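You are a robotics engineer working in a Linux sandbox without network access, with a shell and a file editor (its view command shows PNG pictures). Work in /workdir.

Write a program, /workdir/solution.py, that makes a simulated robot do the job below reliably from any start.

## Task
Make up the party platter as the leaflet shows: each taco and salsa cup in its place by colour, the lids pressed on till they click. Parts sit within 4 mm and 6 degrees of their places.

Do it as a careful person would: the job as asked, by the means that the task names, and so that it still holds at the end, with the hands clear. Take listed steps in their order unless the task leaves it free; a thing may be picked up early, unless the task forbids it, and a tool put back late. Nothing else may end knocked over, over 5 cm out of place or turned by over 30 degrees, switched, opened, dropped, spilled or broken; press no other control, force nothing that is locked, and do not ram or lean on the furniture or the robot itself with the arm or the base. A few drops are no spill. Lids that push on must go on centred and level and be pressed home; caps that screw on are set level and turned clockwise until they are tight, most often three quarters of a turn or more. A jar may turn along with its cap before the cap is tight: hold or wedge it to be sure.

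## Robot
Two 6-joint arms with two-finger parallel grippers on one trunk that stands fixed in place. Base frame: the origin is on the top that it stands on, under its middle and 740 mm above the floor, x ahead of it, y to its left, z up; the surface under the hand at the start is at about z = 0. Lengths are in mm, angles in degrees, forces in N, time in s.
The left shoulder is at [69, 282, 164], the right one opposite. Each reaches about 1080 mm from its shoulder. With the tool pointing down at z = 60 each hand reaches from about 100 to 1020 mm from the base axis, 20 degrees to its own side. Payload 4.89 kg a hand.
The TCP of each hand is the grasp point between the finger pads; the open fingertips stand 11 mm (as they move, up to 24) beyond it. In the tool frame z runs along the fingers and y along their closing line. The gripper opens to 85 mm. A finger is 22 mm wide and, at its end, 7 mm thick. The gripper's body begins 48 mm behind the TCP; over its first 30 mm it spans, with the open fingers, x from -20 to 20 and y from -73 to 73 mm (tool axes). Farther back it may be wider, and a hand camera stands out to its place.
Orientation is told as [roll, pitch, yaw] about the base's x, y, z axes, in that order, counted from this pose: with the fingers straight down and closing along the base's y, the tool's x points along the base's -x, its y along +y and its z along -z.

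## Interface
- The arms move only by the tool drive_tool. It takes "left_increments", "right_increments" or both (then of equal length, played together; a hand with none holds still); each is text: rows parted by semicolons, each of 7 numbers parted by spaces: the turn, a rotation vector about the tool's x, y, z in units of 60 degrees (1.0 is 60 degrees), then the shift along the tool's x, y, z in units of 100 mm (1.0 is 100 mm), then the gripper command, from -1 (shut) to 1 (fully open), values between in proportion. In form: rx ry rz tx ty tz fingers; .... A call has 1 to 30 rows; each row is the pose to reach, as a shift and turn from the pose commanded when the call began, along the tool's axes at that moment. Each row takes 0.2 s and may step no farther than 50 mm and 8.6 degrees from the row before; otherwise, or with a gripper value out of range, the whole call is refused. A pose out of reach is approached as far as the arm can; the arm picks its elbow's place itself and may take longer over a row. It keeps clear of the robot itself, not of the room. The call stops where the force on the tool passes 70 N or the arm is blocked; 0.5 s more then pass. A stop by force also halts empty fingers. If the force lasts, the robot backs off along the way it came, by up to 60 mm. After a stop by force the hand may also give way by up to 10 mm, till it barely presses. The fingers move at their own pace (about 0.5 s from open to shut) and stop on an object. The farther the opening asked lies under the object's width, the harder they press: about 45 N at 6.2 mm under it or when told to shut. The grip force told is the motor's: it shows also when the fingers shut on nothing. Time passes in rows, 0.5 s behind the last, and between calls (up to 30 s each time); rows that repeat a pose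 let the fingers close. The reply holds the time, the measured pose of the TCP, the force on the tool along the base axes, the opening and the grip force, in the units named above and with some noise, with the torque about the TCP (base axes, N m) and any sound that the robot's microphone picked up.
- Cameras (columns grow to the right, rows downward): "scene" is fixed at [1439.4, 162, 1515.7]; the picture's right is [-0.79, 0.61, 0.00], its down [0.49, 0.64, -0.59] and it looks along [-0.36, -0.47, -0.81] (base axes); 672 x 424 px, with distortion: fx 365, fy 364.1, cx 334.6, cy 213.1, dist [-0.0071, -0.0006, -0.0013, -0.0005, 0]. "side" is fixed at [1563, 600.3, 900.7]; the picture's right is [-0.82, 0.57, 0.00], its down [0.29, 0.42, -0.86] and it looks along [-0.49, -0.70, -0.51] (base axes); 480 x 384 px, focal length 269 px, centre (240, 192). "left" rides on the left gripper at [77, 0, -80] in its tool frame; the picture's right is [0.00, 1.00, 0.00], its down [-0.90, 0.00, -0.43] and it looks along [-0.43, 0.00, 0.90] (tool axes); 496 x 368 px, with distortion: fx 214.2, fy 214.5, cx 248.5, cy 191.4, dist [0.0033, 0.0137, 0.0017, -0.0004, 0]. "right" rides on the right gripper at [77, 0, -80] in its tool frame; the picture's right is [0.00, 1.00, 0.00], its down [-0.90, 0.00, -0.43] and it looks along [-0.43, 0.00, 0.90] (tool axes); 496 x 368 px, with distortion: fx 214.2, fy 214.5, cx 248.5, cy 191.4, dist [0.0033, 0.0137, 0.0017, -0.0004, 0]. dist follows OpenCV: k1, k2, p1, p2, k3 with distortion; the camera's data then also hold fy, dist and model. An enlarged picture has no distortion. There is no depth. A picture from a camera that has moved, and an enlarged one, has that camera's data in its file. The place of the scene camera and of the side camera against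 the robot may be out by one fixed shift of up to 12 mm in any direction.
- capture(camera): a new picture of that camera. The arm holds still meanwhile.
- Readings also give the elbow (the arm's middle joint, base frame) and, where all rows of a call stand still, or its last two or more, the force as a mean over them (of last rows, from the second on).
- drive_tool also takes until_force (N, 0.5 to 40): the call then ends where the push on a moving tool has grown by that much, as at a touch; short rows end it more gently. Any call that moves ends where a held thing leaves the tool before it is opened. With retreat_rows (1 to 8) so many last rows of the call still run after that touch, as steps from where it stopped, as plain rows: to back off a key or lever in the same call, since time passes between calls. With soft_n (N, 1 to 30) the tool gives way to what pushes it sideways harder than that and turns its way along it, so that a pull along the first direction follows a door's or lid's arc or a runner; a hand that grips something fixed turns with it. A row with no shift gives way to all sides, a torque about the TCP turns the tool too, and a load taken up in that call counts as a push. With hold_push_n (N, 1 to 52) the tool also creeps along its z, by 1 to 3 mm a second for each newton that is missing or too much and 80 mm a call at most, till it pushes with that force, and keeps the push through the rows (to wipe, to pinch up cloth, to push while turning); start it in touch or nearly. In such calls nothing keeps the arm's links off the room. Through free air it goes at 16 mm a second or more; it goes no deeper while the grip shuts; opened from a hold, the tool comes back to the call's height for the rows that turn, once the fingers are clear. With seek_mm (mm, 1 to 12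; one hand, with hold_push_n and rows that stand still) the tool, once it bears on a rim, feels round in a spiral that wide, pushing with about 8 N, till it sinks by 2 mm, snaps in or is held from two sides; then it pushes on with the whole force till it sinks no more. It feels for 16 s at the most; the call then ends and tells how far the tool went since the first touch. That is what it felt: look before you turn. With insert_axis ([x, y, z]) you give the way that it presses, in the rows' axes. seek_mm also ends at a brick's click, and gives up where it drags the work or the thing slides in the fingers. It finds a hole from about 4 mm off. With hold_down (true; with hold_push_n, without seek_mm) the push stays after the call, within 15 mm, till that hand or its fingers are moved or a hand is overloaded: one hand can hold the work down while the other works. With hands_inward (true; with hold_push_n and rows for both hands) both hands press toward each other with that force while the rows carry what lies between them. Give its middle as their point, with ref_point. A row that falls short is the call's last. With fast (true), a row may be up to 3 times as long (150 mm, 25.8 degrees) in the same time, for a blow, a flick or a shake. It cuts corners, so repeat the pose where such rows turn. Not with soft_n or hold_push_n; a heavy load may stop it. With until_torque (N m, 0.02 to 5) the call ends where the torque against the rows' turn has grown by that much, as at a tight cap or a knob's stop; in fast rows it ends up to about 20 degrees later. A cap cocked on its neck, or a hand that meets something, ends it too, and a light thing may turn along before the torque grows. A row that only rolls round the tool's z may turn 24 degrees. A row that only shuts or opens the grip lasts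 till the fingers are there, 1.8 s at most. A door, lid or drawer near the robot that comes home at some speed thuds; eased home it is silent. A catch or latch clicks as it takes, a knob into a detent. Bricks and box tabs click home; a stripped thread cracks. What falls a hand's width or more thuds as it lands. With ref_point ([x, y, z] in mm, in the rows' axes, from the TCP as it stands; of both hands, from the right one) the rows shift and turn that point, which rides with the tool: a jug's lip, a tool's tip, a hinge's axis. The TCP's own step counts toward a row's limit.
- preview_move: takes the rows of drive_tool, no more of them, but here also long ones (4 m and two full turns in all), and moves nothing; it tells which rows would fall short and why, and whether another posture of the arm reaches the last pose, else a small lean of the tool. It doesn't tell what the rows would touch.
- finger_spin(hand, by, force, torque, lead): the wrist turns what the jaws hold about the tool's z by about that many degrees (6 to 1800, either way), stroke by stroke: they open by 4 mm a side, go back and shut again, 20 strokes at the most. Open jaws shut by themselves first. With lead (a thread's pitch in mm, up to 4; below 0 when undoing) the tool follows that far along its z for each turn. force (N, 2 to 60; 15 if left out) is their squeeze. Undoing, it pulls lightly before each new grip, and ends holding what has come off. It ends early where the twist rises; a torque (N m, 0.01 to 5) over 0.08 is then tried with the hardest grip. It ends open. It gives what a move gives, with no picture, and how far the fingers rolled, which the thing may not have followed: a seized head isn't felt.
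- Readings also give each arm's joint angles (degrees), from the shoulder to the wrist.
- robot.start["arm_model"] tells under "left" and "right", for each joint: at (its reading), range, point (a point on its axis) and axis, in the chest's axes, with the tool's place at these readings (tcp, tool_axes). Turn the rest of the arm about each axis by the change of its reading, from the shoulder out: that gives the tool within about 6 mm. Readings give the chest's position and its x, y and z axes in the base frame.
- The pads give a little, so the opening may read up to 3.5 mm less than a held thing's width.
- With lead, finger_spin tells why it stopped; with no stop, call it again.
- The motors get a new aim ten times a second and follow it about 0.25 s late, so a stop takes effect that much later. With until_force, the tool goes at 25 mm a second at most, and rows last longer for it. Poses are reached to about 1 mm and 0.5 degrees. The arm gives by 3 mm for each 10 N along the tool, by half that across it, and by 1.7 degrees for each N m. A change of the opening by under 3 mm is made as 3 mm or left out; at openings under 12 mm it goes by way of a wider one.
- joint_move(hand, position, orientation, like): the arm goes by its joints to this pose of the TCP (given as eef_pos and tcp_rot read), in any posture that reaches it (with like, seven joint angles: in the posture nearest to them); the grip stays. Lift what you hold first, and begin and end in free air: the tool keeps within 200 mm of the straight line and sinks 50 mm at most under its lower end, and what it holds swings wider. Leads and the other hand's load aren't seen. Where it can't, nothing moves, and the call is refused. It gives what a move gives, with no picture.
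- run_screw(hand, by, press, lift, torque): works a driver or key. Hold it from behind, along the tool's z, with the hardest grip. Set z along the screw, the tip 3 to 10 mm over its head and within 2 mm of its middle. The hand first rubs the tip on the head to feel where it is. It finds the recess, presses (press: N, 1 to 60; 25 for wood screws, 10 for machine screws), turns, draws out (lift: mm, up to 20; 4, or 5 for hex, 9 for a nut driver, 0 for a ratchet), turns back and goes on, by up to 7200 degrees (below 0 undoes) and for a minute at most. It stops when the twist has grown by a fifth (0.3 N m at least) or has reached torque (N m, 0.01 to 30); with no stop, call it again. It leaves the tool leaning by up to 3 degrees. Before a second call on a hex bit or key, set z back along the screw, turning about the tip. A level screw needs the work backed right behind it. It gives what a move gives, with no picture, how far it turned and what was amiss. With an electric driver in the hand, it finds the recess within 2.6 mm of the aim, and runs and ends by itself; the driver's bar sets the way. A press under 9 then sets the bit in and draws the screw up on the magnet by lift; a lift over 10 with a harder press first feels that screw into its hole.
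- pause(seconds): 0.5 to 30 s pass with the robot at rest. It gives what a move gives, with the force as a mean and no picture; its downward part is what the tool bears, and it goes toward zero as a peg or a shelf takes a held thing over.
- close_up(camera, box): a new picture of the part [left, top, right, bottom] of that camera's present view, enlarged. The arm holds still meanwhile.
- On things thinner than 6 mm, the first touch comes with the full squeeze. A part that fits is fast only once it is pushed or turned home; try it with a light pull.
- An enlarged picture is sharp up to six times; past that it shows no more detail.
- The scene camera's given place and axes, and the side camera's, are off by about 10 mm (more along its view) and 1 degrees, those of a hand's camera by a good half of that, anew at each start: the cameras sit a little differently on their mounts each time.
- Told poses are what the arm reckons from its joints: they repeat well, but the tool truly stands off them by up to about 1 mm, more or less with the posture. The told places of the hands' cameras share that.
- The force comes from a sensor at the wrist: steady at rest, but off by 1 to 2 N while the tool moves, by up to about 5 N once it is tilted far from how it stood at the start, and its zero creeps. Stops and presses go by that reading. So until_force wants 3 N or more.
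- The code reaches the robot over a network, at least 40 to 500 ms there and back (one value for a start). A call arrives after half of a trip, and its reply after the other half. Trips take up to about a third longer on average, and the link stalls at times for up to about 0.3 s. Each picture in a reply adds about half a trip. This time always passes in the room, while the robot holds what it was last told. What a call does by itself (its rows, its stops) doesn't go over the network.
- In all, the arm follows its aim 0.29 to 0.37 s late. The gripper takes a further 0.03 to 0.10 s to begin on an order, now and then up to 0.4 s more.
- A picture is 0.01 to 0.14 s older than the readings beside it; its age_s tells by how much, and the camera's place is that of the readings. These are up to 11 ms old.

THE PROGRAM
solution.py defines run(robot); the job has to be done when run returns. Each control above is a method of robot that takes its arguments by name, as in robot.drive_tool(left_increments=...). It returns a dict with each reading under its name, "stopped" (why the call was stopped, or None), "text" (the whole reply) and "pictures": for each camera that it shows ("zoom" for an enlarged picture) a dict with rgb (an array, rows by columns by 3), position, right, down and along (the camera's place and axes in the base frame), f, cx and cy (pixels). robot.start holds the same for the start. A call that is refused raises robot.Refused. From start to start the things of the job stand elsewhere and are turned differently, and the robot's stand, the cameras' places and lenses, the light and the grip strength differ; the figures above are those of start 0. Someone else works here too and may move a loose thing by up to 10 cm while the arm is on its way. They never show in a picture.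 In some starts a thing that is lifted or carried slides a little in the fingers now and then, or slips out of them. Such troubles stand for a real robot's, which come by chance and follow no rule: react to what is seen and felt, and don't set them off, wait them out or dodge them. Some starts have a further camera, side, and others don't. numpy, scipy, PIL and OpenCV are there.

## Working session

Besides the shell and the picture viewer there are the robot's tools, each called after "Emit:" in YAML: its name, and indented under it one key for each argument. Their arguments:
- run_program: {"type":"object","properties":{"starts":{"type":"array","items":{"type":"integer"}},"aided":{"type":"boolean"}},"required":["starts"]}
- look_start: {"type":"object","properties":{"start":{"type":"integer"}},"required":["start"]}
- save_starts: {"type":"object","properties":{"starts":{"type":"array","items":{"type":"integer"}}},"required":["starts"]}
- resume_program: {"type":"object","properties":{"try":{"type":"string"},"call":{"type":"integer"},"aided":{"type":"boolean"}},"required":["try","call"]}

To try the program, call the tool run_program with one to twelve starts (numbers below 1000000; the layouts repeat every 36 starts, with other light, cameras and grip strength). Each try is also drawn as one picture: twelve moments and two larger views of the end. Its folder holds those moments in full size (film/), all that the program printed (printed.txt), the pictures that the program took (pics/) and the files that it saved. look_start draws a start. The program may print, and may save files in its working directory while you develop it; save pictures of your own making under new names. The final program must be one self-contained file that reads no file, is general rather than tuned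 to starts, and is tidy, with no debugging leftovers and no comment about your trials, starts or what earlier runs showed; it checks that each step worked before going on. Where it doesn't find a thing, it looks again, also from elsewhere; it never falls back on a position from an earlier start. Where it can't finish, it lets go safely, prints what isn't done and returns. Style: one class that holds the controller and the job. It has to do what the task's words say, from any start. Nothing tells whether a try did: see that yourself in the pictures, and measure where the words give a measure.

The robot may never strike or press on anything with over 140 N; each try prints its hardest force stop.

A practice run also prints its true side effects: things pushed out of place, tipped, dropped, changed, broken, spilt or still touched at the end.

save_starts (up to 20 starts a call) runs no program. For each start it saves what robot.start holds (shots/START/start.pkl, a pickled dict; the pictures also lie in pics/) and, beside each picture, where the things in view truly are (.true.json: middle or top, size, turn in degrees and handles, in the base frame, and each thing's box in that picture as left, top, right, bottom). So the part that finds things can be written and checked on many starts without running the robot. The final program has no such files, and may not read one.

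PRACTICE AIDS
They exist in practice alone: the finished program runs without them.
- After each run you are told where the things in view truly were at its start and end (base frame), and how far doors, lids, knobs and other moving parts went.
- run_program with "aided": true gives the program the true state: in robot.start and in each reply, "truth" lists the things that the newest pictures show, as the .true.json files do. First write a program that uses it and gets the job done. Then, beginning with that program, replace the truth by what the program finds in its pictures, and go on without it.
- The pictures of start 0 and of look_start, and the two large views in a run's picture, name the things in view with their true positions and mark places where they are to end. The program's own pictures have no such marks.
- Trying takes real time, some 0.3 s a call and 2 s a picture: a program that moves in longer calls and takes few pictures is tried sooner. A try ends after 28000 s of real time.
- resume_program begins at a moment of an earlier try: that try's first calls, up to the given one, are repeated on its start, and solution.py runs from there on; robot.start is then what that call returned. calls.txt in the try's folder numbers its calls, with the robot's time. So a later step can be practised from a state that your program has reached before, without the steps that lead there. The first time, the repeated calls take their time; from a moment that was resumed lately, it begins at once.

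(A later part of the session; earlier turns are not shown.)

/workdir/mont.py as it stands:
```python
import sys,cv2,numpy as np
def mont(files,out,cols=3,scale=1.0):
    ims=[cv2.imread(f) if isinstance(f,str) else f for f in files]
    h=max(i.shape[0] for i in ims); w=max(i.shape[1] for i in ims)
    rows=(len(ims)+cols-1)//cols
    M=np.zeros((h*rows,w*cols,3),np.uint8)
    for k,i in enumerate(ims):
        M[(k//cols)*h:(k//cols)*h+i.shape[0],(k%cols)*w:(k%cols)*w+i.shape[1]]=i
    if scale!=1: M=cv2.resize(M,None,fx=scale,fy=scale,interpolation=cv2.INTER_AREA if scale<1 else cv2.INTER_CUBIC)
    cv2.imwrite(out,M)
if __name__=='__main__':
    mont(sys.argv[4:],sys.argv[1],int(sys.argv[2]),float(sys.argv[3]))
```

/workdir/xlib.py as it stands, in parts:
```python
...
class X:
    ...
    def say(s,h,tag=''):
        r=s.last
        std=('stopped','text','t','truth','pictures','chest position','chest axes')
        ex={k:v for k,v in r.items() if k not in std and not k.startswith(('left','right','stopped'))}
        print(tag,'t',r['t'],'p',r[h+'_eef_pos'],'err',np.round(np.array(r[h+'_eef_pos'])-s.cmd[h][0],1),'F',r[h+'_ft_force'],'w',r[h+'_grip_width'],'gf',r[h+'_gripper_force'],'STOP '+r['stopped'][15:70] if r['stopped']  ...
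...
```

View /workdir/v/a.png

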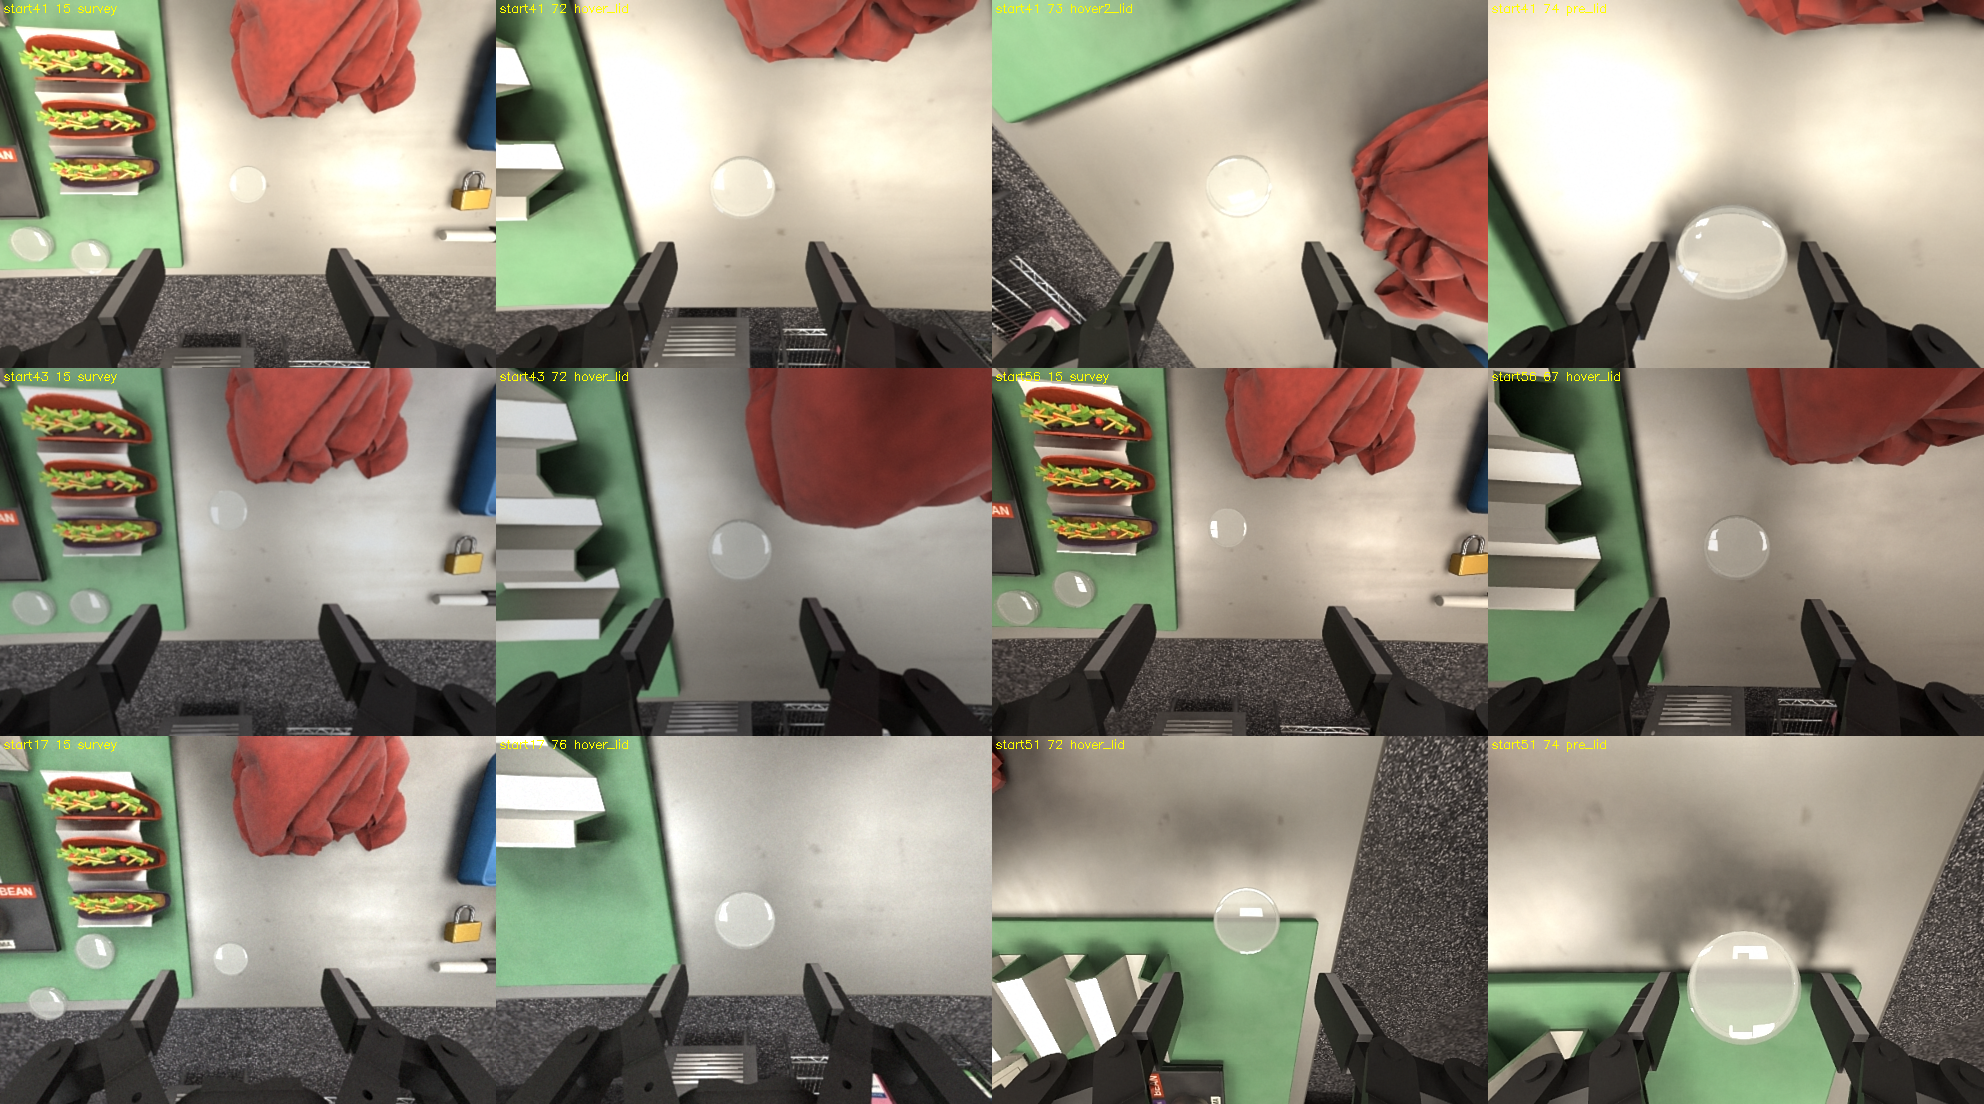

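```bash
mkdir -p /workdir/dev && cd /workdir/dev && cat > see.py <<'E'
from types import SimpleNamespace

import cv2
import numpy as np
from scipy.spatial.transform import Rotation

DOWN = np.diag([-1.0, 1.0, -1.0])
UP = np.array([0.0, 0.0, 1.0])
BOARD_Z = 12.0
TRAY_Z = 18.4
SLOT_X, SLOT_YS, SLOT_Z = -43.0, (-150, -90, -30, 30, 90, 150), 21.0
RING_X, RING_YS, RING_Z = 64.0, (-100, 0, 100), 19.0


def turn(yaw=0.0, pitch=0.0, roll=0.0):
    return Rotation.from_euler("xyz", [roll, pitch, yaw], degrees=True).as_matrix()


def spin(vector):
    return cv2.Rodrigues(np.radians(np.asarray(vector, float)))[0]


def unit(vectors):
    return vectors / (np.linalg.norm(vectors, axis=-1, keepdims=True) + 1e-9)


def circle(radius, z, count=48):
    angle = np.linspace(0, 2 * np.pi, count, endpoint=False)
    return np.c_[radius * np.cos(angle), radius * np.sin(angle), np.full(count, z)]


def fingertip(opening):
    return np.sqrt(57.15 ** 2 - (opening / 2 - 5) ** 2) - 32.6


def platter_edges():
    points, normals = [], []

    def rectangle(x, y, z, half_x, half_y, along, across, sign):
        for side in (-1, 1):
            for share in along:
                points.append([x + side * half_x, y + share * half_y, z])
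                normals.append([side * sign, 0, 0])
            for share in across:
                points.append([x + share * half_x, y + side * half_y, z])
                normals.append([0, side * sign, 0])

    for y in SLOT_YS:
        rectangle(21, y, TRAY_Z, 9, 26, np.linspace(-0.8, 0.8, 7), (-0.5, 0, 0.5), 1)
    for y in RING_YS:
        rectangle(102, y, TRAY_Z, 6.5, 25, np.linspace(-0.8, 0.8, 7), (-0.5, 0, 0.5), 1)
        for radius, sign in ((27.7, 1), (23.7, -1)):
            points.extend(circle(radius, 32, 24) + [RING_X, y, 0])
            normals.extend(sign * circle(1, 0, 24))
    rectangle(0, 0, 23.7, 115, 190, np.linspace(-0.95, 0.95, 28), np.linspace(-0.95, 0.95, 20), -1)
    return np.array(points), np.array(normals, float)


PLATTER_POINTS, PLATTER_NORMALS = platter_edges()


class See:
    def make_view(self, hand, picture, tool, opening):
        axes = np.stack([picture["right"], picture["down"], picture["along"]], 1)
        view = SimpleNamespace(
            hand=hand, rgb=picture["rgb"].astype(np.float32), fields={},
            position=np.array(picture["position"], float), axes=Rotation.from_matrix(axes).as_matrix(),
            focal=np.array([picture["f"], picture.get("fy", picture["f"])]),
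            centre=np.array([picture["cx"], picture["cy"]]),
            dist=np.array(picture.get("dist", np.zeros(5)), float), tool=tool, opening=opening)
        view.clear = np.zeros(view.rgb.shape[:2], np.uint8)
        view.clear[3:-3, 3:-3] = 1
        for side in (-1, 1):
            gap, tip = opening / 2, fingertip(opening)
            corners = [(x * wide, side * y, z) for x in (-1, 1) for wide, y, z in (
                (12, gap - 1.5, tip + 1.5), (12, gap + 9, tip + 1.5), (12, gap - 1.5, tip - 40),
                (20, gap + 34, tip - 45), (20, 75, -50), (20, gap - 1.5, -50))]
            pixels = self.project(view, tool[0] + np.array(corners) @ tool[1].T)
            cv2.fillConvexPoly(view.clear, cv2.convexHull(np.int32(pixels)), 0)
        return view

    def camera(self, view, nudge=0):
        mount = self.mounts[view.hand] + nudge
        return view.position + view.axes @ mount[:3], view.axes @ spin(mount[3:])

    def project(self, view, points, nudge=0):
        position, axes = self.camera(view, nudge)
        seen = (points - position) @ axes
        flat = seen[..., :2] / np.maximum(seen[..., 2:], 1)
        x, y = flat[..., 0], flat[..., 1]
        k1, k2, p1, p2, k3 = view.dist
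        r2 = np.minimum(x * x + y * y, 3)
        scale = 1 + r2 * (k1 + r2 * (k2 + r2 * k3))
        cross = np.clip(2 * x * y, -3, 3)
        bent = np.stack([x * scale + p1 * cross + p2 * (r2 + 2 * np.minimum(x * x, 3)),
                         y * scale + p2 * cross + p1 * (r2 + 2 * np.minimum(y * y, 3))], -1)
        return np.clip(view.centre + view.focal * bent, -5000, 5000)

    @staticmethod
    def sample(image, pixels, how=cv2.INTER_LINEAR):
        grid = np.atleast_2d(pixels[..., 0]).astype(np.float32), np.atleast_2d(pixels[..., 1]).astype(np.float32)
        return cv2.remap(image, *grid, how).reshape(pixels.shape[:-1] + image.shape[2:])

    def flatten(self, view, image, z, cell, half=330):
        """The image as seen from above on the level plane at height z, and the plane's points."""
        position, axes = self.camera(view)
        middle = position + axes[:, 2] * min((z - position[2]) / min(axes[2, 2], -0.3), 400)
        half = min(half, 1.5 * (position[2] - z))
        steps = np.arange(-half, half, cell)
        grid = np.stack(np.meshgrid(middle[0] + steps, middle[1] + steps, [z], indexing="ij"), -1)[:, :, 0]
        pixels = self.project(view, grid)
        return self.sample(image, pixels), self.sample(view.clear, pixels, cv2.INTER_NEAREST), grid

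    def field(self, view, name):
        if name not in view.fields:
            image = view.rgb.max(2)
            view.fields[name] = cv2.GaussianBlur(image, (0, 0), 0.7)
        return view.fields[name]

    def outline(self, view, part):
        points, normals = PLATTER_POINTS, PLATTER_NORMALS
        place = part.pos + points @ part.rot.T
        facing = ((self.camera(view)[0] - place) * (normals @ part.rot.T)).sum(1) > 0
        keep = facing | (points[:, 2] != 23.7)
        points, normals, place = points[keep], normals[keep] @ part.rot.T, place[keep]
        pixels = self.project(view, place)
        along = self.project(view, place + np.cross(UP, normals)) - pixels
        across = unit(along[:, ::-1] * [1, -1])
        across *= np.sign(((self.project(view, place + normals) - pixels) * across).sum(1))[:, None]
        return points, pixels, across

    def edges(self, view, part, reach):
        """Model points in view, the edge found beside each one, its normal and its strength."""
        points, pixels, normals = self.outline(view, part)
        keep = self.sample(view.clear, pixels, cv2.INTER_NEAREST) > 0
        points, pixels, normals = points[keep], pixels[keep], normals[keep]
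        if not len(points):
            return points, pixels, normals, np.zeros(0), np.zeros(0)
        steps = np.arange(-reach - 0.75, reach + 0.76, 0.25)
        values = self.sample(self.field(view, part.field), pixels[:, None] + steps[:, None] * normals[:, None],
                             cv2.INTER_CUBIC)
        drop, steps = values[:, :-4] - values[:, 4:], steps[2:-2]
        before, middle, after = drop[:, :-2], drop[:, 1:-1], drop[:, 2:]
        peak = (middle > before) & (middle >= after) & (middle > 0)
        strength = peak * np.abs(middle) / (np.abs(middle) + part.contrast)
        best = (strength * np.exp(-0.5 * (steps[1:-1] / reach) ** 2)).argmax(1)
        pick = np.arange(len(best)), best
        bend = np.minimum(before[pick] + after[pick] - 2 * middle[pick], -1e-6)
        offset = steps[1:-1][best] + np.clip((before[pick] - after[pick]) / bend, -1, 1) / 8
        return points, pixels + offset[:, None] * normals, normals, strength[pick], offset

    def fit(self, views, part, give, reaches, mount_give=None, seen=None):
        """Moves a copy of part until its outline lies on the edges in the views."""
        part = SimpleNamespace(**vars(part))
        pos, rot = part.pos, part.rot
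        give = np.r_[give, np.zeros(6) if mount_give is None else mount_give]
        free = np.flatnonzero(give)
        change = np.zeros(12)

        def misses(change):
            place, lie = pos + rot @ change[:3], rot @ spin(change[3:6])
            return np.concatenate([
                ((self.project(view, place + points @ lie.T, change[6:] - applied) - found) * normals).sum(1)
                for view, (points, found, normals, _, _) in zip(views, edges)])

        applied = np.zeros(6)
        for reach in reaches:
            edges, seen = seen or [self.edges(view, part, reach) for view in views], None
            strength = np.concatenate([edge[3] for edge in edges])
            for _ in range(3):
                miss = misses(change)
                slope = np.stack([misses(change + 0.05 * np.eye(12)[i]) - miss for i in free], 1) / 0.05
                weight = strength ** 2 / (1 + (miss / (0.15 + 0.25 * reach)) ** 2)
                prior = give[free] ** -2.0
                change[free] -= np.linalg.solve(slope.T @ (weight[:, None] * slope) + np.diag(prior),
                                                slope.T @ (weight * miss) + prior * change[free])
            part.pos, part.rot = pos + rot @ change[:3], rot @ spin(change[3:6])
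            if mount_give is not None:
                self.mounts[views[0].hand] += change[6:] - applied
                applied = change[6:].copy()
        edges = [self.edges(view, part, 2) for view in views]
        votes = np.concatenate([np.minimum(2 * edge[3], 1) * np.exp(-(edge[4] / 1.0) ** 2) for edge in edges])
        part.count, part.support = len(votes), votes.sum() / max(len(votes), 30)
        return part

    def spot_platter(self, view, yaws=range(-40, 41, 3)):
        cell = 2.5
        light, clear, grid = self.flatten(view, self.field(view, "light"), 24, cell, 420)
        light = cv2.GaussianBlur(light, (0, 0), 1.0)
        slope = np.stack(np.gradient(light), -1) * cv2.erode(clear, np.ones((5, 5)))[..., None]
        slope = np.float32(slope / (np.linalg.norm(slope, axis=-1, keepdims=True) + 8))
        slope = cv2.copyMakeBorder(slope, 100, 100, 100, 100, cv2.BORDER_CONSTANT)
        best = -np.inf, None
        for yaw in yaws:
            stencil = np.zeros((201, 201, 2), np.float32)
            cells = np.int32(np.round(PLATTER_POINTS @ turn(yaw).T / cell)) + 100
            np.add.at(stencil, (cells[:, 0], cells[:, 1]), -(PLATTER_NORMALS @ turn(yaw).T)[:, :2])
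            match = cv2.matchTemplate(slope, stencil, cv2.TM_CCORR)
            if match.max() > best[0]:
                best = match.max(), grid[np.unravel_index(match.argmax(), match.shape)] * [1, 1, 0], yaw
        guess = SimpleNamespace(kind="platter", field="light", contrast=15, pos=best[1], rot=turn(best[2]))
        return self.fit([view], guess, [20, 20, 10, 1, 1, 5], (5, 4, 3, 2, 1.5))

    def calibrate(self, views, platter=None):
        sights = [self.spot_platter(view) for view in views]
        pairs = [(view, sight) for view, sight in zip(views, sights) if sight.support > 0.3]
        views, seen = [view for view, _ in pairs], [self.edges(view, sight, 1.5) for view, sight in pairs]
        give = [0.5, 0.5, 0, 0, 0, 0.1]
        if platter is None:
            best = max(sights, key=lambda sight: sight.support * sight.count)
            platter = SimpleNamespace(**vars(best))
            platter.pos, platter.rot = best.pos * [1, 1, 0], turn(np.degrees(np.arctan2(best.rot[1, 0], best.rot[0, 0])))
            give = [20, 20, 0, 0, 0, 5]
        self.sights = sights
        return self.fit(views, platter, give, (40, 3, 2, 1.5, 1.5), [8, 8, 8, 1, 1, 1], seen)
E
cat > data.py <<'E'
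import pickle,glob,numpy as np,os
from see import *
RUNS=sorted(os.path.dirname(f) for f in glob.glob('/workdir/runs/01[234]*/shots.pkl'))
def load(r,cls=See,mounts=True):
    S=pickle.load(open(r+'/shots.pkl','rb')); j=cls.__new__(cls); j.mounts={'left':np.zeros(6),'right':np.zeros(6)}
    if mounts:
        j.mounts,j.platter=pickle.load(open(r+'/cal.pkl','rb'))
    return j,S
def view(j,s): return j.make_view(s['cam'],s['pic'],s['pose'][s['cam']],s['w'][s['cam']])
def yaw(R): return np.degrees(np.arctan2(R[1,0],R[0,0]))
E
cat > t_cal.py <<'E'
from data import *
import time
np.set_printoptions(precision=2,suppress=True,linewidth=200)
for r in RUNS:
    j,S=load(r,mounts=False); t=time.time()
    p=j.calibrate([view(j,s) for s in S if s['tag']=='cal' and s['cam']=='right']); a=[round(s.support,2) for s in j.sights]
    q=j.calibrate([view(j,s) for s in S if s['tag']=='cal' and s['cam']=='left'],p); b=[round(s.support,2) for s in j.sights]
    T=[t for t in S[1]['truth'] if 'party' in t['name']][0]
    print(r[-7:],p.pos[:2]-T['centre'][:2],'%.2f'%(yaw(p.rot)+90-T['yaw']),'%.2f %.2f'%(p.support,q.support),np.array(a),np.array(b),j.mounts['right'],j.mounts['left'],(q.pos-p.pos)[:2],'%.1f'%(time.time()-t))
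    pickle.dump((j.mounts,p),open(r+'/cal.pkl','wb'))
E
python3 t_cal.py
```

```text
_start2 [ 0.27 -0.65] -0.12 0.83 0.78 [0.78 0.85 0.86 0.85 0.84] [0.76 0.81 0.27] [-3.09  1.26  4.18 -0.81  0.01 -0.34] [ 7.13 -2.68 -6.97  0.19 -0.15  0.36] [ 0.14 -0.49] 1.8
_start6 [ 0.63 -1.28] -0.20 0.81 0.26 [0.76 0.82 0.88 0.82 0.84] [0.81 0.53 0.68] [ 0.21 -2.42 -6.15 -0.17 -0.21  0.35] [ 15.17  14.12 -34.46   4.08  -2.47  -2.97] [-0.46  0.33] 1.8
_start0 [-0.08 -0.2 ] -0.16 0.72 0.83 [0.65 0.73 0.81 0.71 0.73] [0.86 0.85 0.75] [-3.14  0.81 -3.82  0.41  0.36 -0.11] [ 1.83  2.33 11.03 -0.19 -0.06  0.48] [0.27 0.11] 1.8
start10 [0.25 0.19] 0.08 0.85 0.80 [0.79 0.86 0.92 0.89 0.89] [0.77 0.86 0.76] [ 2.2  -2.49 -9.49 -0.23  0.64 -0.11] [ 2.53  6.67  0.12 -0.24 -0.   -0.43] [-0.05 -0.  ] 1.9
start12 [ 0.11 -0.09] -0.14 0.81 0.78 [0.75 0.84 0.87 0.82 0.83] [0.76 0.85 0.72] [ 5.56  0.83  5.84  0.07  0.46 -0.98] [ 3.28  0.42 -7.49 -0.06  0.54  0.1 ] [-0.   -0.25] 1.8
start17 [-0.15 -0.2 ] 0.10 0.78 0.51 [0.71 0.79 0.83 0.8  0.81] [0.51 0.83 0.72] [-4.49  0.41  3.76 -0.52 -0.1   0.02] [  1.   -12.39 -12.46  -2.11  -0.16   0.36] [-0.01 -0.1 ] 1.8
start18 [-0.4  -0.14] 0.47 0.83 0.11 [0.74 0.85 0.84 0.84 0.88] [0.56 0.51 0.16] [  6.23  -4.92 -16.25   0.02   0.01  -0.19] [ 12.33  -2.28 -77.23  -1.8   -2.8   -1.74] [0.04 0.27] 1.8
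_start4 [-0.81  0.71] 0.36 0.81 0.81 [0.75 0.83 0.84 0.82 0.85] [0.8  0.85 0.29] [ 0.37  3.58  2.6   0.09 -0.46  0.42] [ 1.97  3.53  4.77 -0.21  0.32 -0.03] [ 0.89 -0.26] 2.0
start37 [-0.49  0.32] -0.18 0.80 0.76 [0.73 0.83 0.85 0.82 0.85] [0.73 0.79 0.28] [ 5.88 -1.3  -3.43 -0.25 -0.21 -0.47] [-2.02 -0.43 -7.37 -0.2  -0.14 -0.24] [-0.39 -0.15] 2.1
start39 [ 0.25 -0.02] 0.22 0.73 0.78 [0.61 0.75 0.8  0.76 0.79] [0.79 0.82 0.7 ] [ 3.24  3.7  -0.82  0.19  0.39 -0.54] [ 2.26 -4.11 -6.37 -0.08  0.52 -0.49] [ 0.33 -0.29] 1.9
start41 [0.27 0.72] -0.29 0.79 0.80 [0.75 0.81 0.81 0.81 0.81] [0.84 0.81 0.73] [-1.8   9.16  5.36  0.13  0.25 -0.38] [ 1.32 -5.6   5.09  0.01  0.21 -0.09] [-0.08 -0.01] 1.9
start43 [1.18 0.55] 0.14 0.78 0.76 [0.67 0.77 0.87 0.77 0.83] [0.79 0.79 0.69] [  3.17   1.27 -11.34   0.01   0.13  -0.12] [ 4.28  0.6   2.89  0.48  0.54 -0.28] [-0.47 -0.57] 2.1
start45 [ 0.38 -0.66] -0.06 0.84 0.57 [0.77 0.83 0.9  0.84 0.86] [0.46 0.8  0.68] [ 1.22  1.34 -7.52  0.41  0.11 -0.27] [-4.37 -3.43 -9.47 -1.01 -0.02  0.15] [0.41 0.2 ] 2.1
start47 [ 0.02 -0.41] 0.16 0.72 0.77 [0.61 0.72 0.78 0.74 0.76] [0.77 0.82 0.73] [  2.57   0.88 -12.97  -0.44   0.05   0.15] [ 1.31  0.55 -0.26  0.27 -0.09 -0.18] [ 0.12 -0.33] 2.0
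start49 [0.16 0.28] 0.27 0.73 0.82 [0.65 0.76 0.79 0.76 0.77] [0.82 0.85 0.74] [ 6.33  0.16  0.61 -0.48 -0.08 -0.13] [ 1.04  3.1  13.27 -0.01  0.55 -0.12] [ 0.29 -0.66] 1.9
start51 [0.09 0.31] -0.02 0.82 0.83 [0.76 0.85 0.8  0.81 0.86] [0.88 0.84 0.78] [ 5.55 -3.3  12.05  0.21 -0.19 -0.28] [-3.26 -2.68  7.1  -0.03 -0.53 -0.16] [-0.12 -0.33] 1.9
start55 [-0.27 -0.  ] -0.28 0.80 0.78 [0.74 0.81 0.85 0.82 0.83] [0.77 0.82 0.7 ] [-5.25 -4.32 -0.   -0.22 -0.03 -0.15] [ 1.75 -0.76 -4.94  0.03 -0.01 -0.06] [-0.01 -0.  ] 2.1
start56 [ 0.13 -0.02] 0.10 0.84 0.82 [0.76 0.85 0.89 0.86 0.88] [0.85 0.84 0.75] [ 6.64 -2.23 -7.38  0.55 -0.2  -0.77] [ 1.01  0.19  9.82 -0.2  -0.11 -0.8 ] [-0.45 -0.26] 2.1
```

```bash
cd /workdir/dev && python3 - <<'E'
s=open('see.py').read()
i=s.index('    def spot_platter')
s=s[:i]+'''    def spot_platter(self, view, near=None):
        """The platter's pose as one view shows it: anywhere, or close to a pose known already."""
        cell, sights = 2.5, []
        yaws = range(-39, 40, 3) if near is None else [heading(near.rot)]
        for lift in (-12, 0, 12):
            light, clear, grid = self.flatten(view, self.field(view, "light"), 24 + lift, cell, 420)
            slope = np.stack(np.gradient(cv2.GaussianBlur(light, (0, 0), 1.0)), -1)
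            slope *= cv2.erode(clear, np.ones((5, 5)))[..., None]
            slope /= np.linalg.norm(slope, axis=-1, keepdims=True) + 8
            slope = cv2.copyMakeBorder(slope, 100, 100, 100, 100, cv2.BORDER_CONSTANT)
            allowed = True if near is None else np.linalg.norm((grid - near.pos)[..., :2], axis=-1) < 28
            matches = []
            for yaw in yaws:
                stencil = np.zeros((201, 201, 2), np.float32)
                cells = np.int32(np.round(PLATTER_POINTS @ turn(yaw).T / cell)) + 100
                np.add.at(stencil, (cells[:, 0], cells[:, 1]), -(PLATTER_NORMALS @ turn(yaw).T)[:, :2])
                match = cv2.matchTemplate(slope, stencil, cv2.TM_CCORR) * allowed
                matches.append((match.max(), yaw, np.unravel_index(match.argmax(), match.shape)))
            _, yaw, cell_at = max(matches)
            guess = SimpleNamespace(kind="platter", field="light", contrast=15, pos=grid[cell_at] - 24 * UP, rot=turn(yaw))
            sights.append(self.fit([view], guess, [20, 20, 10, 1, 1, 5], (5, 4, 3, 2, 1.5)))
        return max(sights, key=lambda sight: sight.support)

    def calibrate(self, views, platter=None):
        give = [0.5, 0.5, 0, 0, 0, 0.1]
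        if platter is None:
            platter, give = self.spot_platter(views[0]), [20, 20, 0, 0, 0, 5]
            platter.pos, platter.rot = platter.pos * [1, 1, 0], turn(heading(platter.rot))
        sights = [self.spot_platter(view, platter) for view in views]
        least = 0.8 * max(sight.support for sight in sights)
        seen = [self.edges(view, sight, 1.5) for view, sight in zip(views, sights) if sight.support >= least]
        views = [view for view, sight in zip(views, sights) if sight.support >= least]
        self.sights = sights
        return self.fit(views, platter, give, (40, 3, 2, 1.5, 1.5), [8, 8, 12, 1, 1, 1], seen)
'''
s=s.replace('''def unit(vectors):''','''def heading(rot):
    return np.degrees(np.arctan2(rot[1, 0], rot[0, 0]))


def unit(vectors):''')
open('see.py','w').write(s)
E
python3 t_cal.py
```

```text
_start2 [ 0.27 -0.65] -0.12 0.83 0.78 [0.78 0.84 0.87 0.85 0.85] [0.76 0.81 0.64] [-3.1   1.28  4.19 -0.81  0.01 -0.34] [ 7.04 -2.65 -7.04  0.19 -0.13  0.36] [ 0.13 -0.49] 1.6
_start6 [ 0.63 -1.28] -0.21 0.81 0.83 [0.76 0.83 0.89 0.82 0.84] [0.81 0.86 0.67] [ 0.2  -2.41 -6.13 -0.17 -0.21  0.35] [ 4.62 -0.35 -5.65  0.27  0.47 -0.46] [-0.02  0.26] 1.6
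_start0 [-0.08 -0.18] -0.17 0.71 0.83 [0.65 0.73 0.81 0.7  0.74] [0.87 0.85 0.78] [-3.16  0.84 -3.81  0.42  0.36 -0.09] [ 1.94  2.26 11.12 -0.2  -0.08  0.48] [0.27 0.12] 1.5
start10 [0.25 0.19] 0.08 0.85 0.80 [0.79 0.87 0.92 0.89 0.89] [0.77 0.87 0.76] [ 2.2  -2.48 -9.49 -0.23  0.64 -0.1 ] [ 2.57  6.68  0.14 -0.24 -0.01 -0.43] [-0.05  0.01] 1.6
start12 [ 0.11 -0.09] -0.14 0.81 0.78 [0.75 0.84 0.87 0.83 0.83] [0.76 0.86 0.73] [ 5.57  0.82  5.84  0.07  0.46 -0.98] [ 3.3   0.39 -7.49 -0.06  0.53  0.1 ] [-0.02 -0.26] 1.6
start17 [-0.15 -0.19] 0.09 0.78 0.76 [0.71 0.79 0.83 0.81 0.81] [0.75 0.83 0.72] [-4.49  0.43  3.76 -0.52 -0.1   0.03] [ -0.57  -0.48 -10.73   0.33   0.19   0.41] [0.11 0.14] 1.6
start18 [-0.4  -0.14] 0.47 0.82 0.81 [0.75 0.86 0.87 0.84 0.88] [0.78 0.87 0.68] [  6.24  -4.92 -16.27   0.02   0.01  -0.19] [-5.3   2.06 -1.84 -0.37 -0.48  0.12] [ 0.14 -0.03] 1.6
_start4 [-0.8   0.69] 0.37 0.81 0.79 [0.75 0.83 0.84 0.83 0.85] [0.8  0.85 0.73] [ 0.36  3.56  2.6   0.09 -0.45  0.41] [ 2.33  3.94  5.03 -0.15  0.27 -0.05] [ 1.08 -0.15] 1.6
start37 [-0.49  0.32] -0.18 0.80 0.74 [0.73 0.83 0.86 0.82 0.85] [0.73 0.8  0.69] [ 5.88 -1.29 -3.41 -0.25 -0.21 -0.47] [-1.93 -0.55 -7.26 -0.21 -0.15 -0.25] [-0.4  -0.12] 1.6
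start39 [ 0.23 -0.04] 0.23 0.77 0.77 [0.61 0.76 0.8  0.76 0.8 ] [0.79 0.82 0.71] [ 3.21  3.19 -0.77  0.06  0.41 -0.55] [ 2.12 -4.04 -6.48 -0.07  0.54 -0.49] [ 0.35 -0.32] 1.5
start41 [0.27 0.71] -0.28 0.79 0.80 [0.75 0.81 0.82 0.81 0.81] [0.84 0.81 0.72] [-1.82  9.14  5.37  0.12  0.26 -0.38] [ 1.34 -5.58  5.12  0.01  0.21 -0.09] [-0.08 -0.01] 1.6
start43 [1.2  0.51] 0.15 0.81 0.76 [0.67 0.79 0.87 0.78 0.82] [0.8  0.8  0.69] [  3.02   1.43 -11.26   0.05   0.17  -0.11] [ 4.24  0.6   2.88  0.48  0.54 -0.29] [-0.46 -0.53] 1.5
start45 [ 0.38 -0.65] -0.06 0.83 0.72 [0.77 0.83 0.9  0.84 0.86] [0.69 0.81 0.68] [ 1.21  1.35 -7.52  0.41  0.11 -0.27] [-4.56  3.   -7.68  0.35  0.04  0.12] [0.6  0.42] 1.6
start47 [ 0.03 -0.41] 0.15 0.75 0.77 [0.61 0.73 0.78 0.74 0.76] [0.77 0.81 0.73] [  2.47   0.92 -12.9   -0.43   0.07   0.15] [ 1.22  0.5  -0.27  0.27 -0.07 -0.17] [ 0.08 -0.31] 1.6
start49 [0.16 0.26] 0.28 0.73 0.81 [0.65 0.76 0.79 0.76 0.77] [0.82 0.86 0.74] [ 6.35  0.16  0.63 -0.48 -0.08 -0.14] [ 1.    3.13 13.29 -0.    0.56 -0.12] [ 0.32 -0.64] 1.5
start51 [0.09 0.31] -0.01 0.83 0.83 [0.76 0.86 0.86 0.82 0.86] [0.88 0.84 0.78] [ 5.56 -3.27 12.06  0.22 -0.19 -0.28] [-3.22 -2.69  7.12 -0.03 -0.53 -0.16] [-0.11 -0.33] 1.6
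start55 [-0.26 -0.01] -0.28 0.80 0.78 [0.74 0.81 0.85 0.82 0.84] [0.77 0.83 0.74] [-5.26 -4.34  0.   -0.23 -0.03 -0.15] [ 1.71 -0.76 -4.97  0.03  0.   -0.06] [-0.01  0.  ] 1.7
start56 [ 0.13 -0.02] 0.10 0.84 0.82 [0.76 0.85 0.89 0.86 0.88] [0.85 0.85 0.76] [ 6.64 -2.21 -7.39  0.55 -0.2  -0.77] [ 1.11  0.13  9.92 -0.21 -0.13 -0.81] [-0.43 -0.25] 1.6
```

```bash
cd /workdir/dev && cat >> data.py <<'E'
def taco_shape():
    a=np.radians(np.linspace(8,172,42)); s=65*np.cos(a); z=(65*np.sin(a)-9)*.98+2
    t=9.5+10.5*np.clip((z-9)/48,0,1)
    return np.r_[np.c_[s,t,z],np.c_[s,-t,z]]
def truth_parts(s):
    out=[]
    for t in s['truth'] or []:
        n=t['name']
        k='taco' if n.endswith('taco') else 'lid' if 'lid' in n else 'cup' if 'cup' in n else None
        if not k: continue
        h={'taco':28.5,'cup':16.5,'lid':6}[k]
        out.append(SimpleNamespace(kind=k,colour=n.split()[0] if k!='lid' else None,pos=np.array(t['centre'])-[0,0,h+.5],rot=turn(t['yaw']-90) if k=='taco' else np.eye(3),tilt=t.get('tilt',0),centre=np.array(t['centre'])))
    return out
def target(j,s,kind):
    P=[p for p in truth_parts(s) if p.kind==kind]; q=s['pose'][s['cam']][0]
    return min(P,key=lambda p:np.linalg.norm((p.pos-q)[:2])) if P else None
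def crop(j,v,centre,half,pts=(),scale=4,size=None):
    u=j.project(v,np.array(centre,float)); 
    size=size or (2*half*scale,2*half*scale)
    M=np.array([[scale,0,size[0]/2-scale*u[0]],[0,scale,size[1]/2-scale*u[1]]])
    im=cv2.warpAffine(np.uint8(v.rgb[...,::-1]),M,size,flags=cv2.INTER_CUBIC)
    for P,c in pts:
        for p in P: cv2.circle(im,tuple(np.int32((M@np.r_[p,1])*16)),14,c,-1,cv2.LINE_AA,4)
    return im
import sys; sys.path.append('/workdir')
from mont import mont
E
cat > t1.py <<'E'
from data import *
ims=[]
for r in RUNS[3:5]:
    j,S=load(r)
    L=[s for s in S if s['tag'] in('hover_taco','pre_taco','held_taco','after_taco')][:12]
    for s in [L[i] for i in (0,1,4,5,6,7,8,10)]:
        v=view(j,s); p=target(j,s,'taco')
        ims.append(crop(j,v,p.pos+[0,0,25],0,[(j.project(v,p.pos+taco_shape()@p.rot.T),(255,255,0))],scale=4.4 if s['tag'][0:2] in('ho','af') else 2.6,size=(240,560)))
mont(ims,'/workdir/v/a.png',8)
E
python3 t1.py
```

```text
(no output)
```

View /workdir/v/a.png

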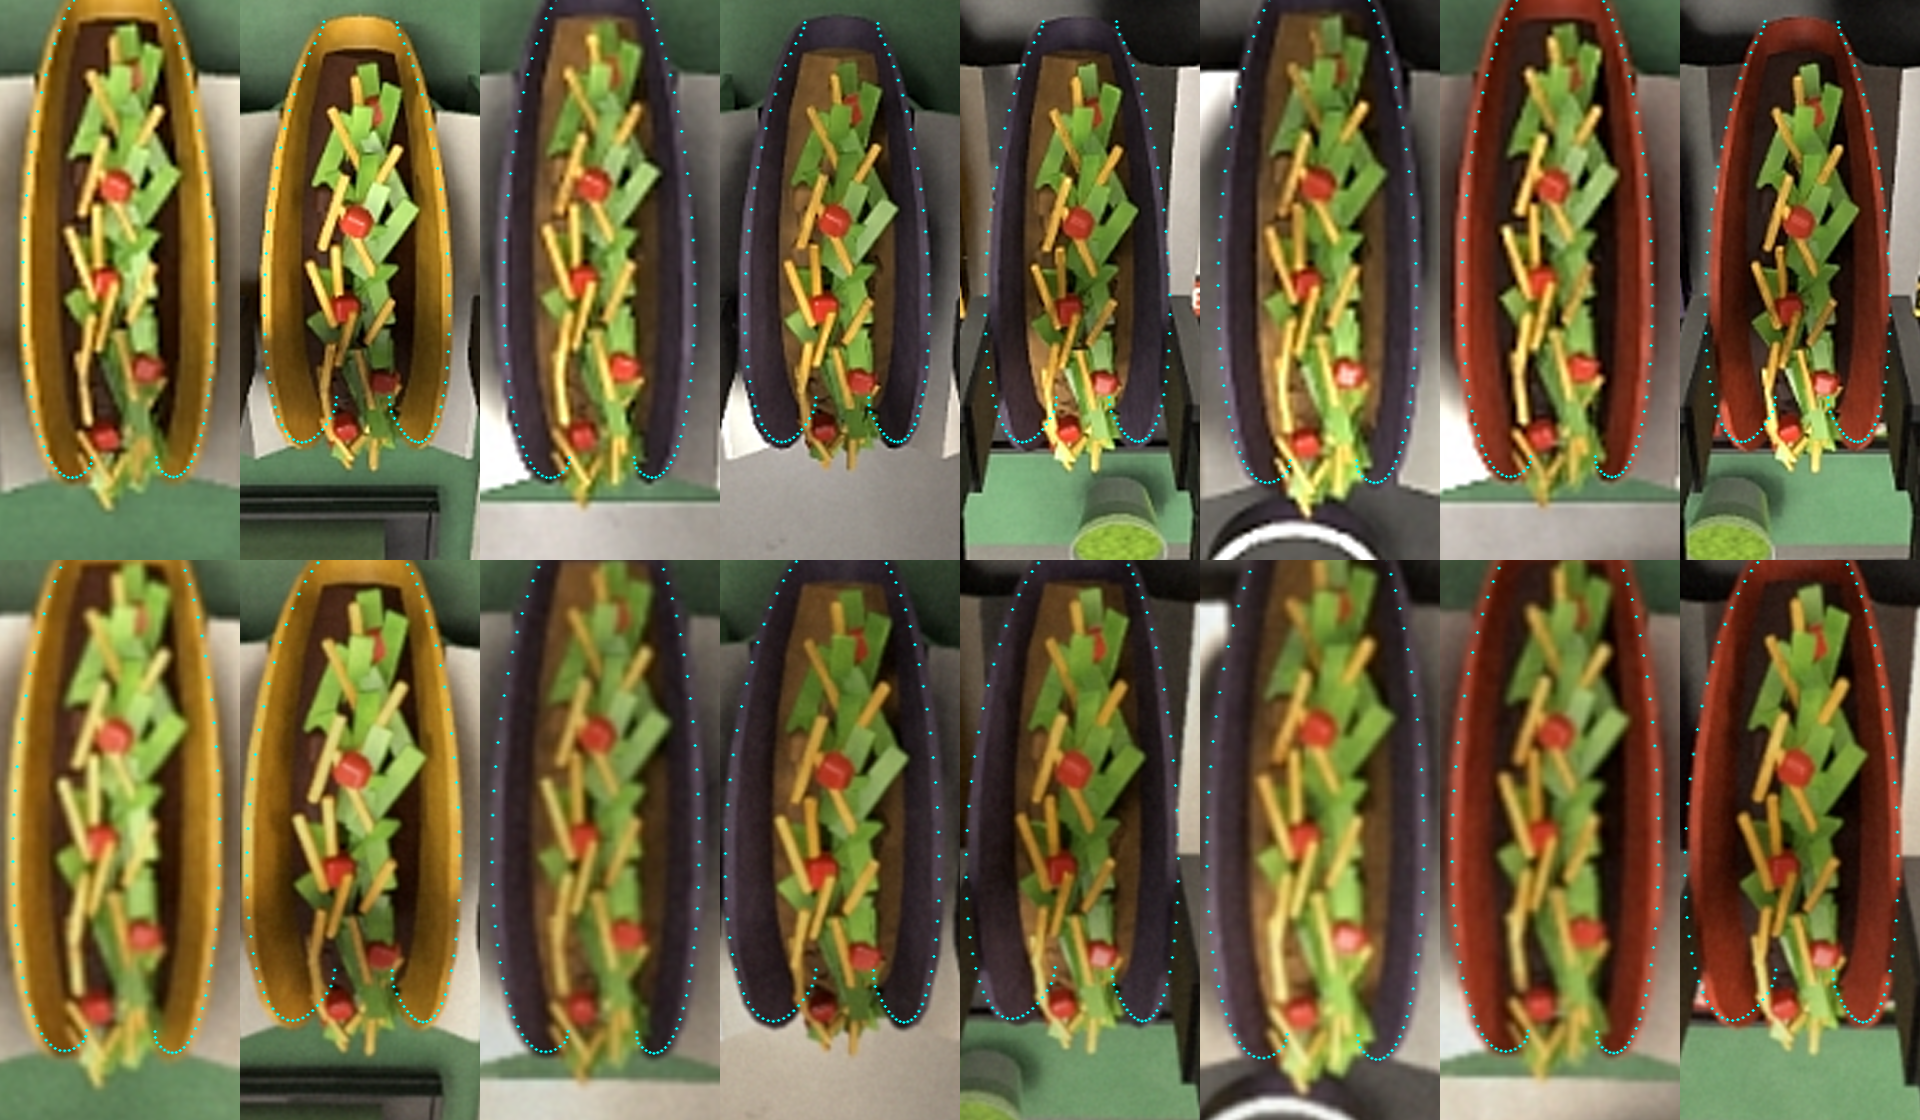

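```bash
cd /workdir/dev && cat > t2.py <<'E'
from data import *
import collections
np.set_printoptions(precision=2,suppress=True,linewidth=200)
D=collections.defaultdict(list)
def ab(j,v,P,wb=0):
    u=j.project(v,P); ok=j.sample(v.clear,u,cv2.INTER_NEAREST)>0
    if ok.mean()<.8: return None
    c=np.log(j.sample(v.rgb,u[ok])+10); return np.median(np.c_[c[:,0]-c[:,1],c[:,2]-c[:,1],c[:,1]],0)-wb
for r in RUNS:
    j,S=load(r); W=lambda P:j.platter.pos+np.array(P,float)@j.platter.rot.T
    for s in S[1:]:
        if s['cam']=='scene': continue
        v=view(j,s)
        def add(k,P):
            c=ab(j,v,P)
            if c is not None: D[k].append(c)
        if s['tag']=='cal':
            add('holder',W([[x,y,50] for x in range(-80,0,10) for y in range(-100,100,7)]))
            add('tray',W([[x,y,18] for x in range(45,85,10) for y in (-50,50)]))
            add('board',W([[x,y,12] for x in (125,130) for y in range(-100,100,20)]))
            for y,c in zip(SLOT_YS,['y','p','r']*2): add('label '+c,W([[21+x,y+d,18.4] for x in (6,7) for d in range(-22,23,4)]))
            for y,c in zip(RING_YS,['r','g','w']): add('clabel '+c,W([[102+x,y+d,18.4] for x in (-3,0,3) for d in (-23,-22,22,23)]))
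        if s['tag'] in('hover_taco','after_taco','pre_taco','held_taco'):
            p=target(j,s,'taco'); add('shell '+p.colour,p.pos+(taco_shape()*[1,.85,1]-[0,0,1])@p.rot.T)
            u=j.project(v,p.pos+np.array([[a,b,52] for a in range(-35,35) for b in range(-8,9)])@p.rot.T); c=np.log(j.sample(v.rgb,u)+10); c=np.c_[c[:,0]-c[:,1],c[:,2]-c[:,1],c[:,1]]
            D['lettuce'].append(np.median(c[c[:,0]<-.1],0))
        if s['tag'] in('hover_cup','after_cup','pre_cup','held_cup'):
            p=target(j,s,'cup'); add('salsa '+p.colour,p.pos+np.r_[circle(16,29),circle(8,29)])
        if s['tag'] in('hover_lid','pre_lid'):
            p=target(j,s,'lid')
            if p and p.pos[2]>10: add('lid',p.pos+np.r_[circle(20,12),circle(10,12)])
        if s['tag']=='final':
            for y,c in zip(RING_YS,'rgw'): add('lidded '+c,W(circle(10,50)+[64,y,0]))
for k,L in D.items():
    L=np.array(L); print('%-12s'%k,len(L),*[np.percentile(L[:,i],[0,5,50,95,100]) for i in range(3)])
E
python3 t2.py
```

```text
holder       99 [0.01 0.02 0.06 0.1  0.12] [-0.19 -0.16 -0.1  -0.06 -0.04] [4.64 4.7  4.94 5.22 5.27]
tray         125 [-0.01  0.01  0.05  0.09  0.13] [-0.13 -0.11 -0.05 -0.    0.  ] [4.19 4.31 4.57 4.86 4.97]
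board        138 [-0.31 -0.28 -0.24 -0.19 -0.17] [-0.36 -0.35 -0.28 -0.23 -0.21] [4.69 4.87 5.02 5.29 5.36]
label y      226 [0.01 0.07 0.19 0.26 0.27] [-1.12 -1.05 -0.83 -0.43 -0.06] [3.55 4.95 5.22 5.47 5.56]
label p      232 [-0.01  0.03  0.3   0.37  0.4 ] [-0.02  0.01  0.43  0.52  0.57] [4.02 4.2  4.53 5.49 5.58]
label r      251 [0.03 0.16 0.57 0.77 0.87] [-0.45 -0.37 -0.21 -0.05 -0.03] [4.27 4.46 4.81 5.39 5.55]
clabel r     83 [0.25 0.32 0.78 1.13 1.19] [-0.32 -0.25 -0.13 -0.03 -0.02] [4.03 4.07 4.54 5.2  5.33]
clabel g     127 [-0.21 -0.18 -0.12 -0.06 -0.03] [-1.01 -0.9  -0.64 -0.43 -0.3 ] [4.95 5.   5.22 5.46 5.53]
clabel w     105 [-0.03 -0.01  0.01  0.04  0.07] [-0.15 -0.12 -0.04 -0.    0.02] [5.29 5.42 5.54 5.58 5.58]
shell yellow 144 [0.29 0.3  0.34 0.38 0.39] [-1.32 -1.26 -1.13 -1.01 -0.94] [4.38 4.51 4.68 4.93 4.99]
lettuce      436 [-0.24 -0.21 -0.18 -0.15 -0.13] [-1.   -0.89 -0.79 -0.68 -0.62] [4.53 4.73 4.98 5.24 5.39]
shell purple 148 [0.14 0.16 0.2  0.24 0.25] [-0.02  0.02  0.07  0.12  0.14] [3.73 3.8  3.98 4.24 4.35]
shell red    144 [0.78 0.83 0.88 0.93 0.96] [-0.6  -0.56 -0.48 -0.41 -0.39] [3.58 3.71 3.91 4.2  4.25]
salsa red    74 [0.58 0.62 0.92 1.06 1.11] [-0.25 -0.23 -0.15 -0.06 -0.04] [3.79 3.83 4.23 4.74 4.85]
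salsa green  74 [-0.23 -0.22 -0.18 -0.13 -0.11] [-1.03 -1.   -0.85 -0.68 -0.65] [4.43 4.58 4.95 5.23 5.41]
salsa white  72 [-0.02 -0.01  0.04  0.1   0.11] [-0.2  -0.18 -0.11  0.    0.  ] [4.97 5.1  5.45 5.58 5.58]
lid          174 [-0.06 -0.03  0.    0.04  0.06] [-0.16 -0.14 -0.08 -0.04 -0.03] [4.9  5.05 5.19 5.4  5.47]
lidded r     38 [0.1  0.11 0.14 0.18 0.18] [-0.13 -0.11 -0.06 -0.02 -0.02] [4.93 5.01 5.18 5.37 5.47]
lidded w     36 [0.   0.   0.03 0.08 0.08] [-0.15 -0.14 -0.08 -0.01  0.  ] [4.26 4.99 5.41 5.58 5.58]
lidded g     18 [-0.17 -0.06 -0.01  0.03  0.03] [-1.05 -0.33 -0.14 -0.1  -0.1 ] [5.04 5.08 5.24 5.45 5.53]
```

```bash
cd /workdir/dev && cat > t1.py <<'E'
from data import *
ims=[]
r=RUNS[3]; j,S=load(r)
def go(j,s,kind,P,sc):
    v=view(j,s); p=target(j,s,kind)
    ims.append(crop(j,v,p.pos+[0,0,25 if kind=='cup' else 8],0,[(j.project(v,p.pos+Q),c) for Q,c in P],scale=sc,size=(380,380)))
L=[s for s in S if s['tag'].endswith('_cup')]
for s in L[:10]: go(j,s,'cup',[(circle(26,33,24),(255,0,0)),(circle(23,29,24),(0,0,0))],5 if s['tag'][:2] in('ho','af') else 3.2)
j,S=load(RUNS[15])
L=[s for s in S if s['tag'].endswith('_cup')]
for s in L[10:15]: go(j,s,'cup',[(circle(26,33,24),(255,0,0)),(circle(23,29,24),(0,0,0))],5 if s['tag'][:2] in('ho','af') else 3.2)
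L=[s for s in S if s['tag'].endswith('_lid')]
for s in L[:5]: go(j,s,'lid',[(circle(29,12,24),(255,0,0)),(circle(29,0,24),(0,0,255))],5 if s['tag'][:2] in('ho','af') else 3.2)
mont(ims,'/workdir/v/a.png',5)
E
python3 t1.py
```

```text
(no output)
```

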